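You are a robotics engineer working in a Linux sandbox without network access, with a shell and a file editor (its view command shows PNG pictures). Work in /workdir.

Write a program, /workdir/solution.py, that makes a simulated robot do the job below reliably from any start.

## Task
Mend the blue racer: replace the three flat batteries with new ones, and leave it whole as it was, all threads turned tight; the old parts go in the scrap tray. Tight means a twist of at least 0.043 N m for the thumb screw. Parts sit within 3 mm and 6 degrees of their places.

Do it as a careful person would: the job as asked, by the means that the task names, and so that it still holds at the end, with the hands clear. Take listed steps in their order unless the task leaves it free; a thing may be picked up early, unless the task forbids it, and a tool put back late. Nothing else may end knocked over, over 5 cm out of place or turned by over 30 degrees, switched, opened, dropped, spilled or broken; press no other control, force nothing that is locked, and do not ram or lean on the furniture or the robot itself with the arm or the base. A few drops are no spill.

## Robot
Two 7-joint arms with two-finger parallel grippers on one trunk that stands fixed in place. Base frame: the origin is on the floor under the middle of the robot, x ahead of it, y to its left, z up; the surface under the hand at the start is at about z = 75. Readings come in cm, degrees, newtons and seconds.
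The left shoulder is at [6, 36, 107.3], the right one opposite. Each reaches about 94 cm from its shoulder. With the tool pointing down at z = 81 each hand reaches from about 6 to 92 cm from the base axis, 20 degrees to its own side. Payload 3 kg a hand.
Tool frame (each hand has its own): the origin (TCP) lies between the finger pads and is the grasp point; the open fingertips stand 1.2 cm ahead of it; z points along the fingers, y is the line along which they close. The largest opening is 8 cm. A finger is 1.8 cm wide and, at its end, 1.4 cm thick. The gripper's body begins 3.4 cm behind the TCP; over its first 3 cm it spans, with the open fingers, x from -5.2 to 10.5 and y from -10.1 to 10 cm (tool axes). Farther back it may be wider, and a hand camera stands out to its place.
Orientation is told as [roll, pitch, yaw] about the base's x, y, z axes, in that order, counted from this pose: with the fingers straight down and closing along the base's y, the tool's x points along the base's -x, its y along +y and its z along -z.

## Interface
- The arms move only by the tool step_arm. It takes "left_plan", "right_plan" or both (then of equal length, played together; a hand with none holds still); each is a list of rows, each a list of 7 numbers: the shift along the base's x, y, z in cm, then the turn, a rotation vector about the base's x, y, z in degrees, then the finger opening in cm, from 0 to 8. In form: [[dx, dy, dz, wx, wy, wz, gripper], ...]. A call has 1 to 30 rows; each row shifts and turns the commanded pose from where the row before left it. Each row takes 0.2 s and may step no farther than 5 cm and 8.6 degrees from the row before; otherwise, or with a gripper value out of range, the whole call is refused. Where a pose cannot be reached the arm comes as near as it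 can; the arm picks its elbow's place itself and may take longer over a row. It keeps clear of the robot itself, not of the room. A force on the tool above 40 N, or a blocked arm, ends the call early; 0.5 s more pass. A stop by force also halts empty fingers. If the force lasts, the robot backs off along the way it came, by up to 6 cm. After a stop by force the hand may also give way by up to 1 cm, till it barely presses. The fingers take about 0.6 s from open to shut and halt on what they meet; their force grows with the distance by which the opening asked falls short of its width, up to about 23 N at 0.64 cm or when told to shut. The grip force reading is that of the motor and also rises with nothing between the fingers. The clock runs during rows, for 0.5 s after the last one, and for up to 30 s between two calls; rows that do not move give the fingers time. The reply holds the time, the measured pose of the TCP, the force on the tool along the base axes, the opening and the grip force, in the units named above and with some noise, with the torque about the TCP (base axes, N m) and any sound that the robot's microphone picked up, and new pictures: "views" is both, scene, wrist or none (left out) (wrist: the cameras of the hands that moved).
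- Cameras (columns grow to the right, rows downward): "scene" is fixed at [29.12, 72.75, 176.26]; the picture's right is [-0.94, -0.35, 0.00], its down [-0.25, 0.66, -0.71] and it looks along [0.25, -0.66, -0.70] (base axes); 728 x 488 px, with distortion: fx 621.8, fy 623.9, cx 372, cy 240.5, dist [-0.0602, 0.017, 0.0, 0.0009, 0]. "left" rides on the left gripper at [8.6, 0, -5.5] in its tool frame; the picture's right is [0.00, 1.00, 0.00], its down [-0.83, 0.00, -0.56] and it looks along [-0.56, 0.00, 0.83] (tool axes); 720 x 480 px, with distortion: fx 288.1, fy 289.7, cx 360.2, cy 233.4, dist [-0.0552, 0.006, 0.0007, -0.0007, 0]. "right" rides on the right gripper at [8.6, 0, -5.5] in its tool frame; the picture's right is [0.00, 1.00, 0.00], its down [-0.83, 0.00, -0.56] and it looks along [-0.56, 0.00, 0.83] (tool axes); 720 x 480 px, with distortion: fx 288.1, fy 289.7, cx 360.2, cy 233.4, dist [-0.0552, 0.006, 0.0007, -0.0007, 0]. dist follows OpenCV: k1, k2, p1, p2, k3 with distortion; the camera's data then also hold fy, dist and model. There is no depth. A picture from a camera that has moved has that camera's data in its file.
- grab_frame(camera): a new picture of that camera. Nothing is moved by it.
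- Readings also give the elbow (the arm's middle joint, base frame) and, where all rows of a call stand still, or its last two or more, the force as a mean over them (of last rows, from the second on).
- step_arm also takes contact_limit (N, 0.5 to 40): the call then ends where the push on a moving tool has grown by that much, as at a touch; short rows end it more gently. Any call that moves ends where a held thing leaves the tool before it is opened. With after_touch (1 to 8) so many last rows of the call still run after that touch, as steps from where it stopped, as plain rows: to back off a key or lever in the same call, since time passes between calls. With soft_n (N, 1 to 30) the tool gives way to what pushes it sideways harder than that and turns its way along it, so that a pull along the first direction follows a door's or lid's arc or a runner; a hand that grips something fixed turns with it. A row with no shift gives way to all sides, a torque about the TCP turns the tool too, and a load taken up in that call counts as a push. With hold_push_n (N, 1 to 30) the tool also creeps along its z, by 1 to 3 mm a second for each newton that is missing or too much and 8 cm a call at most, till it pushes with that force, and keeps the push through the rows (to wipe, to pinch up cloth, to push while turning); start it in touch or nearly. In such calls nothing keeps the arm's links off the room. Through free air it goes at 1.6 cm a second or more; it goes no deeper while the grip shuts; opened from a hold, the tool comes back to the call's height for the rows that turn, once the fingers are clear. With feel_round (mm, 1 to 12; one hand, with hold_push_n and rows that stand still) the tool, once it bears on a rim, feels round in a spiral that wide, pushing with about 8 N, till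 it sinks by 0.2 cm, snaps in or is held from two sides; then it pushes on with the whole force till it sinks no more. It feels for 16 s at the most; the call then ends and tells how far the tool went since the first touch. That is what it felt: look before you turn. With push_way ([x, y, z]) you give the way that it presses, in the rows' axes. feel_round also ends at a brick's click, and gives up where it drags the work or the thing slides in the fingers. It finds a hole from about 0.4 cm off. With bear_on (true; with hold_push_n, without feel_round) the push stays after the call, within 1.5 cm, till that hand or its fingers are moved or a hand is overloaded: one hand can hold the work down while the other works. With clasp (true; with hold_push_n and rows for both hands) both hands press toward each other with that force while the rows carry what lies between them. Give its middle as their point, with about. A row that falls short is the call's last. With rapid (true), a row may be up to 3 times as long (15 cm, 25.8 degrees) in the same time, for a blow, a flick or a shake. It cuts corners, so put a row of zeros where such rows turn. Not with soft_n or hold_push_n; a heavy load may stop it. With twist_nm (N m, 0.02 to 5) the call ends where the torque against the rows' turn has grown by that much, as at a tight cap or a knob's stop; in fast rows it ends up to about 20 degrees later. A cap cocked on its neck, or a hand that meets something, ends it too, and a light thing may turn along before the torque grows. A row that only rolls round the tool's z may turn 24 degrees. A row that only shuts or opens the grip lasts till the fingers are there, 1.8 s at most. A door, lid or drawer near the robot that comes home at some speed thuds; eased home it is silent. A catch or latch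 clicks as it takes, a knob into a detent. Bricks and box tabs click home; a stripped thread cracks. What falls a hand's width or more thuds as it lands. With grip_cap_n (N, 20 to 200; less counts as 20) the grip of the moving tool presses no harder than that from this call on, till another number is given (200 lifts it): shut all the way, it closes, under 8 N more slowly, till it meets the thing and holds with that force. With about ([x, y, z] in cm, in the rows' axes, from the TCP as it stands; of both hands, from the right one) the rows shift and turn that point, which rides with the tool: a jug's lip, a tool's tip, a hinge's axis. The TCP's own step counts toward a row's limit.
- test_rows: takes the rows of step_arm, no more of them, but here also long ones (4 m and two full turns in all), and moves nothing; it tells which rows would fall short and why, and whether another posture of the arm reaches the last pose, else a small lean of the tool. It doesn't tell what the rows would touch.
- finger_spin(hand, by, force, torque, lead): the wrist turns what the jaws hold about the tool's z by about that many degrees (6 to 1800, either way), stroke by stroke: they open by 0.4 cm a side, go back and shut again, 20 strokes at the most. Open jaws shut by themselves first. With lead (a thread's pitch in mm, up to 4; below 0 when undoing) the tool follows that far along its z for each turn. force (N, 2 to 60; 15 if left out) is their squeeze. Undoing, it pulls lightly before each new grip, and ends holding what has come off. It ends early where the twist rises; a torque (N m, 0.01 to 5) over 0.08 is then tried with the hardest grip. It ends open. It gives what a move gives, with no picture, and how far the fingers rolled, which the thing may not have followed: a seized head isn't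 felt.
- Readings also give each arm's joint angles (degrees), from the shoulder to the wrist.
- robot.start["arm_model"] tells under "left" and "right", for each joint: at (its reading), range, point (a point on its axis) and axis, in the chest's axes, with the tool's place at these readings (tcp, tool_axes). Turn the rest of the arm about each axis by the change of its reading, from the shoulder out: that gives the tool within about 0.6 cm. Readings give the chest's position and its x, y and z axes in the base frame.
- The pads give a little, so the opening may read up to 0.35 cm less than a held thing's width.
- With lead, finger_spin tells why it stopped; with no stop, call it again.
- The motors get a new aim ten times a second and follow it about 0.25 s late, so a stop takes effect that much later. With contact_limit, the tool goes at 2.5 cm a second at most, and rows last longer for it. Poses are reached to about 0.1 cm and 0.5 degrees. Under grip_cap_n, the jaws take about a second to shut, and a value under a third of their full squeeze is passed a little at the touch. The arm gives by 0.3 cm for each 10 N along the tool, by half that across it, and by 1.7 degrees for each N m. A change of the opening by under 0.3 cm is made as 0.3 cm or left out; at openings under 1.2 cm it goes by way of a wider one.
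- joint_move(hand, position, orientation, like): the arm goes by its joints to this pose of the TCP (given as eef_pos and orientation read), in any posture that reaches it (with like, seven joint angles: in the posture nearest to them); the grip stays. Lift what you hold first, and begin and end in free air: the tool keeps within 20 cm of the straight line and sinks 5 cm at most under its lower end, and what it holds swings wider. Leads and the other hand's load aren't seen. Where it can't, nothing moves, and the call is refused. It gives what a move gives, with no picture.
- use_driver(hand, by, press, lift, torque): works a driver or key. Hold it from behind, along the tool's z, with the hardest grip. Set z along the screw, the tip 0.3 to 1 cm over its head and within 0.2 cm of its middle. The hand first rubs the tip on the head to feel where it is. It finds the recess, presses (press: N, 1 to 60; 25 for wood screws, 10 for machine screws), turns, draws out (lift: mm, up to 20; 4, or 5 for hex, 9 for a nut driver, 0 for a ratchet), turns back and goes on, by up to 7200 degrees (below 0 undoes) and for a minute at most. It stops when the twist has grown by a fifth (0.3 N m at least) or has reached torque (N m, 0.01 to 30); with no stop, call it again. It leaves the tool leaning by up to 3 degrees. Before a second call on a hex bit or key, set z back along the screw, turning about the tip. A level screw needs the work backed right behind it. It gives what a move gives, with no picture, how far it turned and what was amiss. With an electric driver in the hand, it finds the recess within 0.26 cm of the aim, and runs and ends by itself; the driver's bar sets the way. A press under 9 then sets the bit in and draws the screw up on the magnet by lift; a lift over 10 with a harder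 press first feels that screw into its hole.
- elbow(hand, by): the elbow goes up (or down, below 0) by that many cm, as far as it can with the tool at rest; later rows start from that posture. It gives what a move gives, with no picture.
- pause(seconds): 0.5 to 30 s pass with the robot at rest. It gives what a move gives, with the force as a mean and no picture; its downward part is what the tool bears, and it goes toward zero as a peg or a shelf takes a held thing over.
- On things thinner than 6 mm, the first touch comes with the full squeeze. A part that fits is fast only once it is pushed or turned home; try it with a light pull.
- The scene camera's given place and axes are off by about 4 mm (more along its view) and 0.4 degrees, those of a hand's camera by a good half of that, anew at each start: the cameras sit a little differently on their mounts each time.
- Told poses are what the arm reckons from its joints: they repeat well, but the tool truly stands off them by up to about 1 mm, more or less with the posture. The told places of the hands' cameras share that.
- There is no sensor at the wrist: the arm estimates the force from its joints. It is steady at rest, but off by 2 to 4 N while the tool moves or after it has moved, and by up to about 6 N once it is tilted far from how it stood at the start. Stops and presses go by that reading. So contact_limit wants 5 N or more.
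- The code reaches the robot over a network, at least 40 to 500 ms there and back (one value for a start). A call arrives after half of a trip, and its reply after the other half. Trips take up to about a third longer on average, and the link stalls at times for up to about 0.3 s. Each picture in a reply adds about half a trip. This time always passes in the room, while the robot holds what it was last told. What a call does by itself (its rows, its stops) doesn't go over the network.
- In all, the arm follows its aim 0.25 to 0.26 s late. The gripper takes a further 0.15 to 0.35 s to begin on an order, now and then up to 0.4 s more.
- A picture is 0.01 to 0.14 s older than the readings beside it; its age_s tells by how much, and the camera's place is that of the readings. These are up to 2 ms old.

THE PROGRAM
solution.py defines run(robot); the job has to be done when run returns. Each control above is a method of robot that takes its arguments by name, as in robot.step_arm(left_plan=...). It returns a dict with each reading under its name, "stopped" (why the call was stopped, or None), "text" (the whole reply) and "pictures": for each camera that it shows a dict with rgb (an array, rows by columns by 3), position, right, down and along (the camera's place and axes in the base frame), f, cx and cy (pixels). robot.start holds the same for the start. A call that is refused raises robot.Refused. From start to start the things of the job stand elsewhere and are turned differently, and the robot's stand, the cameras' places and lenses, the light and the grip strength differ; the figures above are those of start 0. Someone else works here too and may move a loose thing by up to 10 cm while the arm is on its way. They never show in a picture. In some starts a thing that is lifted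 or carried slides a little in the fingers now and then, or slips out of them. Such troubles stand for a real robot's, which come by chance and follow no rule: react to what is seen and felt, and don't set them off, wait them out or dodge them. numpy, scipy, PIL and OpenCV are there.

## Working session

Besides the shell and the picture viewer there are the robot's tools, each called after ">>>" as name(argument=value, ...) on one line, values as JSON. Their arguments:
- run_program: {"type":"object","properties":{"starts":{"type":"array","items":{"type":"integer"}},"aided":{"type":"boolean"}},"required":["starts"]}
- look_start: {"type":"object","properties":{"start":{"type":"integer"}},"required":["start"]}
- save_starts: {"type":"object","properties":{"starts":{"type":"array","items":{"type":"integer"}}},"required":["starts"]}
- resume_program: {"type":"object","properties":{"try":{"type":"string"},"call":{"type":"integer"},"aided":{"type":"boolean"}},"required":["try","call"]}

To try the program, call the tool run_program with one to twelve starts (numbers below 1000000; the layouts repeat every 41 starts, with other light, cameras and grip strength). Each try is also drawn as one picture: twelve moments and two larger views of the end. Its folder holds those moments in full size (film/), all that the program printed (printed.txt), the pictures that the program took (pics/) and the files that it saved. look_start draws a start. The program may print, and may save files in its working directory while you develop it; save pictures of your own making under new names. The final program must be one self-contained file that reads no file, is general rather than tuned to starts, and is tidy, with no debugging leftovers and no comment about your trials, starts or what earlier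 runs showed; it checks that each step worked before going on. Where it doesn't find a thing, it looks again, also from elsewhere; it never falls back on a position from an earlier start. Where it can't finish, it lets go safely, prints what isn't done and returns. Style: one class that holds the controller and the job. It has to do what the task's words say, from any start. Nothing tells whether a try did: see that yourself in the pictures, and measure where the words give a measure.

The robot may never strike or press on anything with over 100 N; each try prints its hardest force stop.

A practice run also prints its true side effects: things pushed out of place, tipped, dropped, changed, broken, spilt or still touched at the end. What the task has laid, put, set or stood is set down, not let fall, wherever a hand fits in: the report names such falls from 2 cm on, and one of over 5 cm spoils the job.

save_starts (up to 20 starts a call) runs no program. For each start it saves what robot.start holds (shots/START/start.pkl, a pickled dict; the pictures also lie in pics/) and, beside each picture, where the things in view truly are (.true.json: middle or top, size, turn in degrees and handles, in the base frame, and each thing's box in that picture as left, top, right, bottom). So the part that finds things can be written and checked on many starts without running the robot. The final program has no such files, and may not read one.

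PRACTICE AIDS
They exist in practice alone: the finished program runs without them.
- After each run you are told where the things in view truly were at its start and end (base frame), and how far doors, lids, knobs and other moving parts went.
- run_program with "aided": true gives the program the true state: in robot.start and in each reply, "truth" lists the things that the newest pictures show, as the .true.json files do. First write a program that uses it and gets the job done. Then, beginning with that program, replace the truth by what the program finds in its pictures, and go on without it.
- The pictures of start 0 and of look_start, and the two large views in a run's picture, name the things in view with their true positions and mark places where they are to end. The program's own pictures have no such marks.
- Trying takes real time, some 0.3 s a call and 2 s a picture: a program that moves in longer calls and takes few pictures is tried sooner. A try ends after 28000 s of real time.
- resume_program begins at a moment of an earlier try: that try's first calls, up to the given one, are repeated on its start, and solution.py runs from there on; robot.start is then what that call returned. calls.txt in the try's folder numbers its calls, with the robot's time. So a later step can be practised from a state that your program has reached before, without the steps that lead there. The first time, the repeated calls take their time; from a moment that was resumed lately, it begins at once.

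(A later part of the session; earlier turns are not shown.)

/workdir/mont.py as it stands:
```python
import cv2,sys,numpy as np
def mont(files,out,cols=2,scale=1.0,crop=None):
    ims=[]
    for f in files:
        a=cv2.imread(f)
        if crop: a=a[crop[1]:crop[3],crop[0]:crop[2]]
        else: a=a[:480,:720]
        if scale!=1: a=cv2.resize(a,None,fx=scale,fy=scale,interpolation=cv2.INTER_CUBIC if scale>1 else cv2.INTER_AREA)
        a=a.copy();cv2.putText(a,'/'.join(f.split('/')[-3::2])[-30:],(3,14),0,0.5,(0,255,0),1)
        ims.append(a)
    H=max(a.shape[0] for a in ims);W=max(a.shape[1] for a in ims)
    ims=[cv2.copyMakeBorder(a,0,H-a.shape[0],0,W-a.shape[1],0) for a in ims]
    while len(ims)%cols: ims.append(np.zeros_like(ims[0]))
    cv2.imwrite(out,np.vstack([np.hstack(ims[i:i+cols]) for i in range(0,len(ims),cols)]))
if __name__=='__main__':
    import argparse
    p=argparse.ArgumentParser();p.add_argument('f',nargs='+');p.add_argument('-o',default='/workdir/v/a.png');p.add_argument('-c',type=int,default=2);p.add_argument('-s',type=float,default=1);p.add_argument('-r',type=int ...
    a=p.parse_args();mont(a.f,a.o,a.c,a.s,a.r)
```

View /workdir/v/bays64.png

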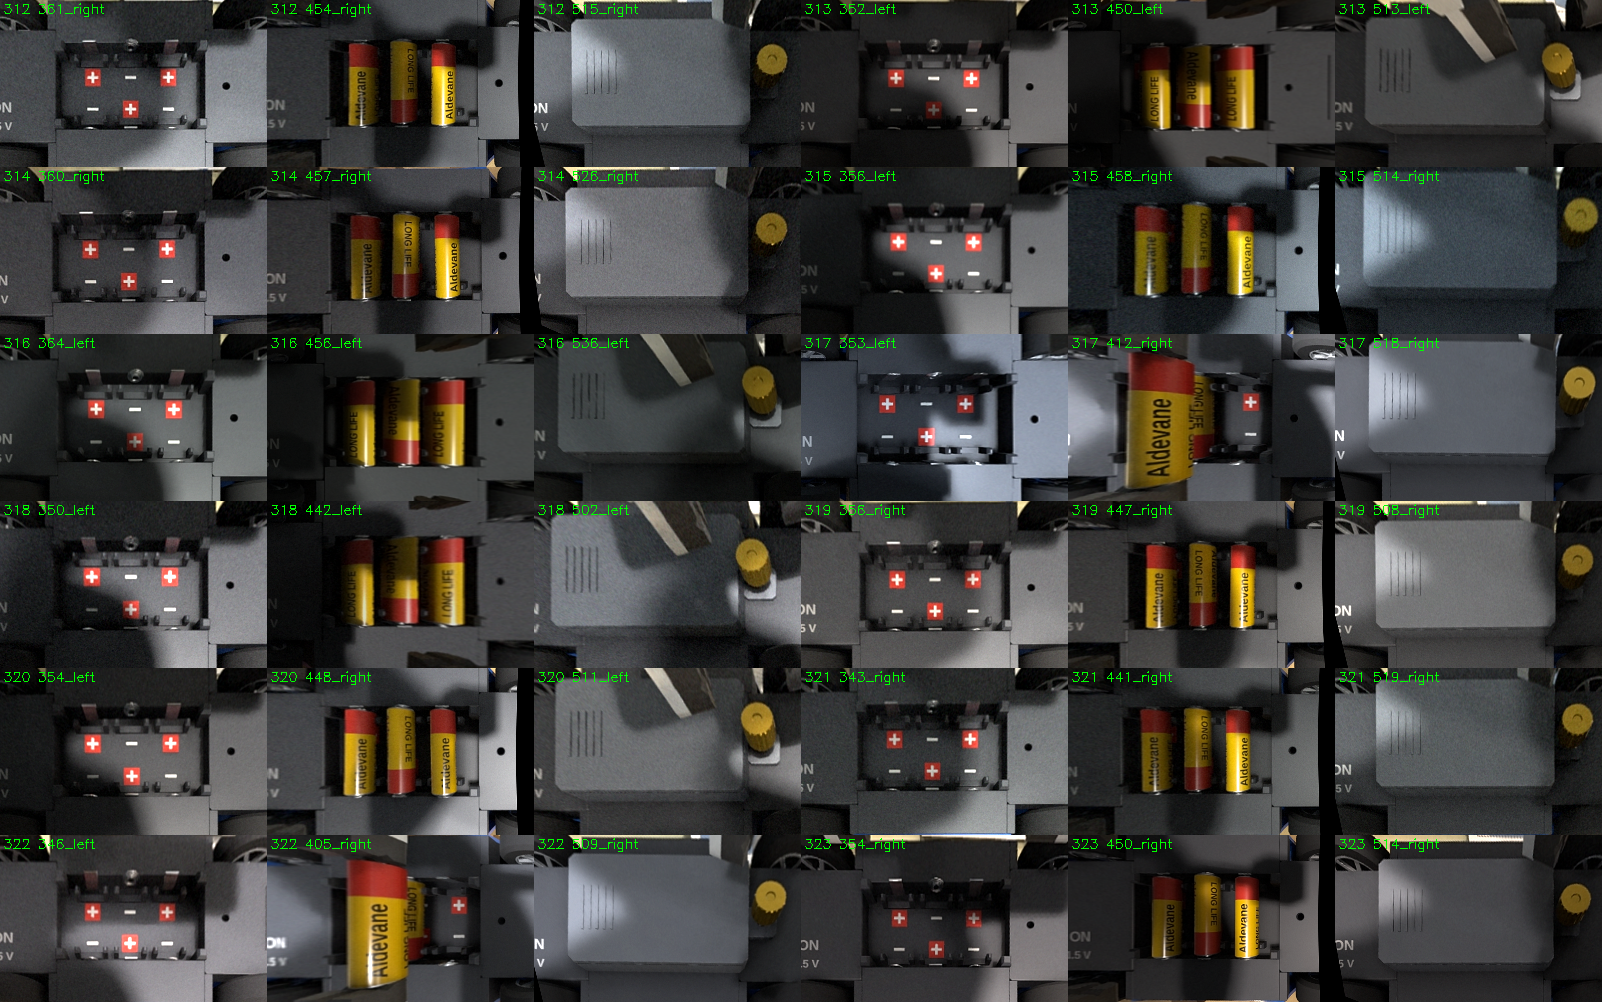

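View /workdir/v/trays64.png

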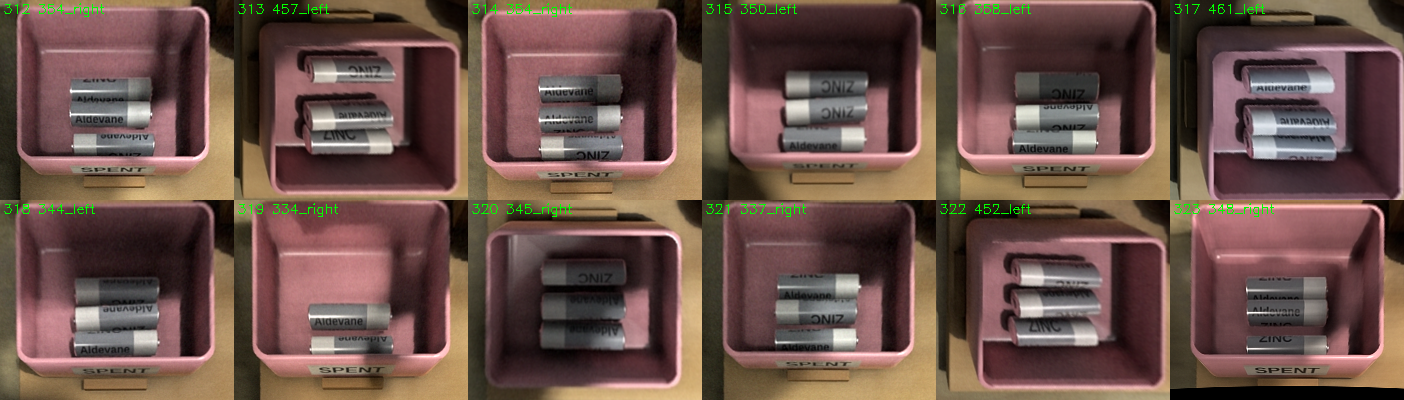

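```bash
cd /workdir && for r in 317 322; do ls runs/064_start$r/pics | grep png | awk -F_ '$1>430 && $1<475' | tr '\n' ' '; echo; done; ls runs/064_start319/pics | grep png | awk -F_ '$1>325 && $1<375' | tr '\n' ' '; echo; ls runs/064_start316/pics | grep png | awk -F_ '$1>120 && $1<190' | tr '\n' ' '
```

```text
439_right.png 445_right.png 447_right.png 453_right.png 461_left.png 463_left.png 472_left.png 
434_right.png 436_right.png 444_right.png 452_left.png 454_left.png 459_left.png 466_left.png 
334_right.png 337_right.png 348_right.png 349_right.png 352_right.png 354_right.png 356_right.png 358_right.png 360_right.png 367_right.png 374_right.png 
156_right.png 158_right.png 170_right.png 174_right.png 176_right.png 185_right.png 188_right.png 
```

```bash
cd /workdir && cmp solution.py sol_064.py && echo same && ls runs/064_start317/pics | tail -5; ls runs/064_start319/pics | grep -E '^3[3-6]' | grep png; python3 mont.py runs/064_start317/pics/453_right.png runs/064_start322/pics/444_right.png $(ls runs/064_start319/pics/34[5-9]_right.png 2>/dev/null | head -4) -c 2 -o v/a.png
```

```text
same
505_right.png
516_right.json
516_right.png
518_right.json
518_right.png
334_right.png
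337_right.png
348_right.png
349_right.png
352_right.png
354_right.png
356_right.png
358_right.png
360_right.png
367_right.png
```

View /workdir/v/a.png

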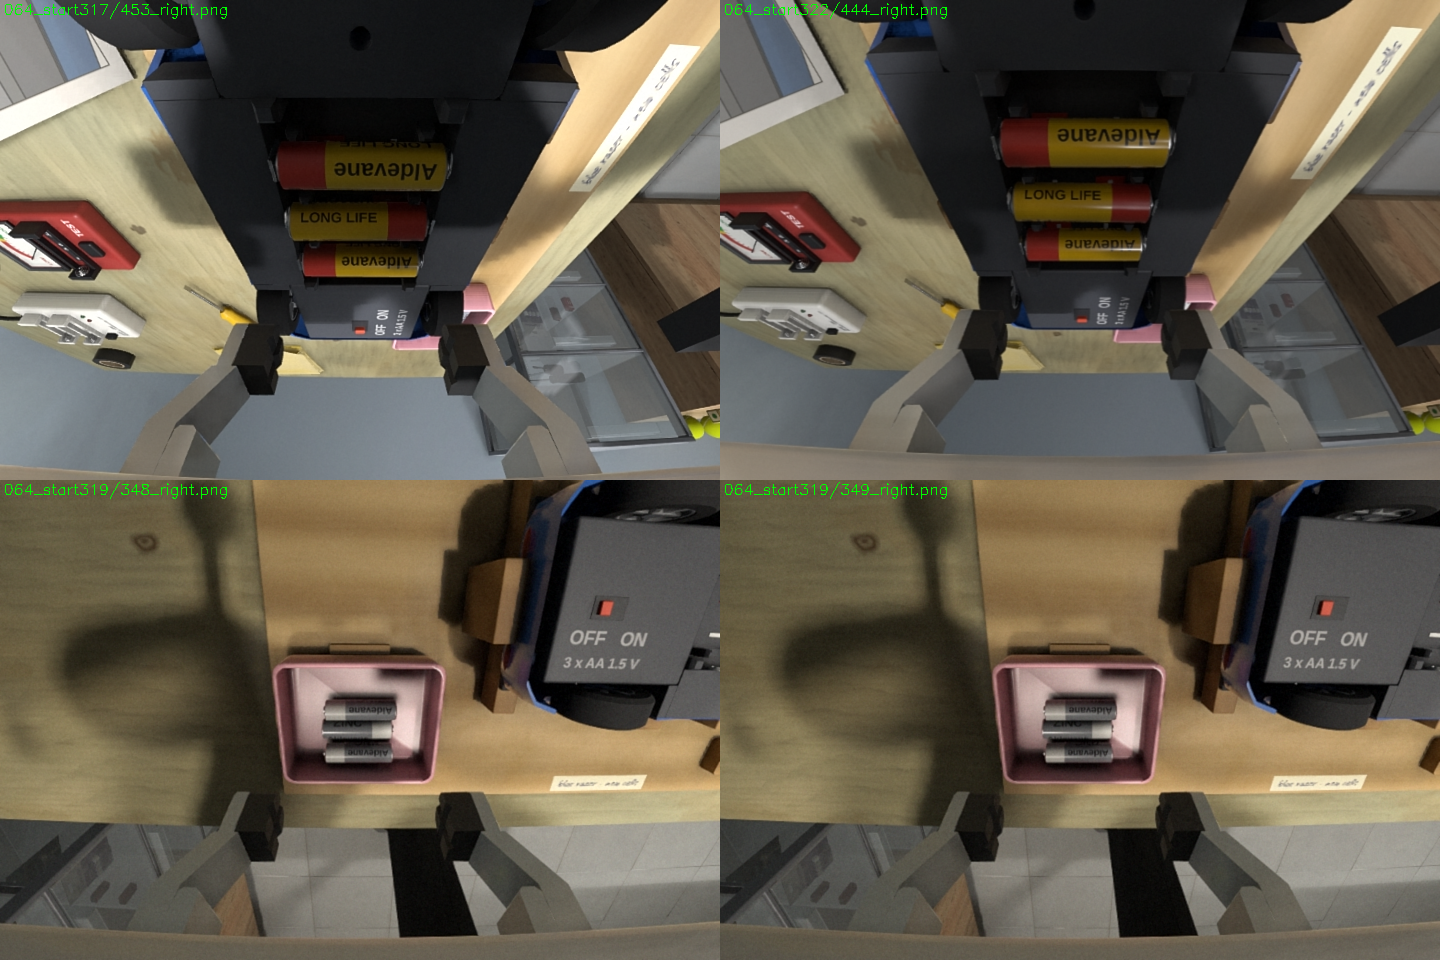

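```bash
cd /workdir && python3 -m py_compile solution.py && echo compiles && grep -nE "^(import|from|class|def )" solution.py | head -60; echo ---; grep -nEi "open\(|pickle|json|imwrite|\.save\(|truth|start [0-9]|trial|debug|TODO" solution.py; echo ---; for d in runs/064_start*; do echo "$d: $(tail -n 2 $d/printed.txt | tr '\n' '|' | cut -c1-200)"; done
```

```text
compiles
9:from collections import namedtuple
10:from functools import partial
11:from itertools import chain, product
12:from types import SimpleNamespace
14:import cv2
15:import numpy as np
16:from scipy.optimize import least_squares
17:from scipy.spatial.transform import Rotation
24:def pose(at=(0, 0, 0), yaw=0, tilt=0):
32:def frame_of(stance):
36:def stance_of(frame):
41:def place(frame, points):
45:def within(frame, other):
50:def nudge(frame, change, axes):
58:def grid(xs, ys, zs):
62:def slab(half_x, half_y, low, high, radius=0, at=(0, 0)):
71:def disc(radius, low, high, at=(0, 0)):
75:def rod(radius, start, end):
80:def ring(*radii):
86:def distance(frame, other):
90:def intrusion(obstacles, points, margin):
98:def headroom(obstacles, points, margin):
114:def mounted(view, mount):
121:def project(view, points):
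133:def hide(view, points):
140:def without(view, points):
147:def sample(image, pixels):
152:def tones(view, colours, pixels):
161:def rim(flat, count):
177:def outline(view, frame, shape, axes):
195:def fit(views, parts, frame, slack, span=0, axes=None):
249:def band(views, frame, colour):
260:def sweep(views, parts, tilt, middle, half, heights, yaws, cell, count):
398:def block_round(points):
403:def plus_mark(slot, side):
407:def upright(hole, height):
411:def hull_of(thing):
415:def bulk_of(thing):
420:def screw_lie(views, point):
432:def height_at_rest(thing, tilt):
456:def fingers(opening):
461:def wrist_roll(hand, stance):
467:def wound(hand, stance, roll=0):
473:def reach_left(hand, frame):
480:def in_reach(hand, stance):
487:def shifted(stance, shift):
491:def raised(stance, height):
495:def ranked(thing, goals, obstacles):
503:def tilts(most):
508:class BatteryChange:
1649:def run(robot):
---
---
runs/064_start312: The racer is mended.|
runs/064_start313: The racer is mended.|
runs/064_start314: The racer is mended.|
runs/064_start315: The racer is mended.|
runs/064_start316: the fingers do not get round the thumb screw|The racer is mended.|
runs/064_start317: The racer is mended.|
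runs/064_start318: The racer is mended.|
runs/064_start319: The racer is mended.|
runs/064_start320: The racer is mended.|
runs/064_start321: The racer is mended.|
runs/064_start322: The racer is mended.|
runs/064_start323: The racer is mended.|
```

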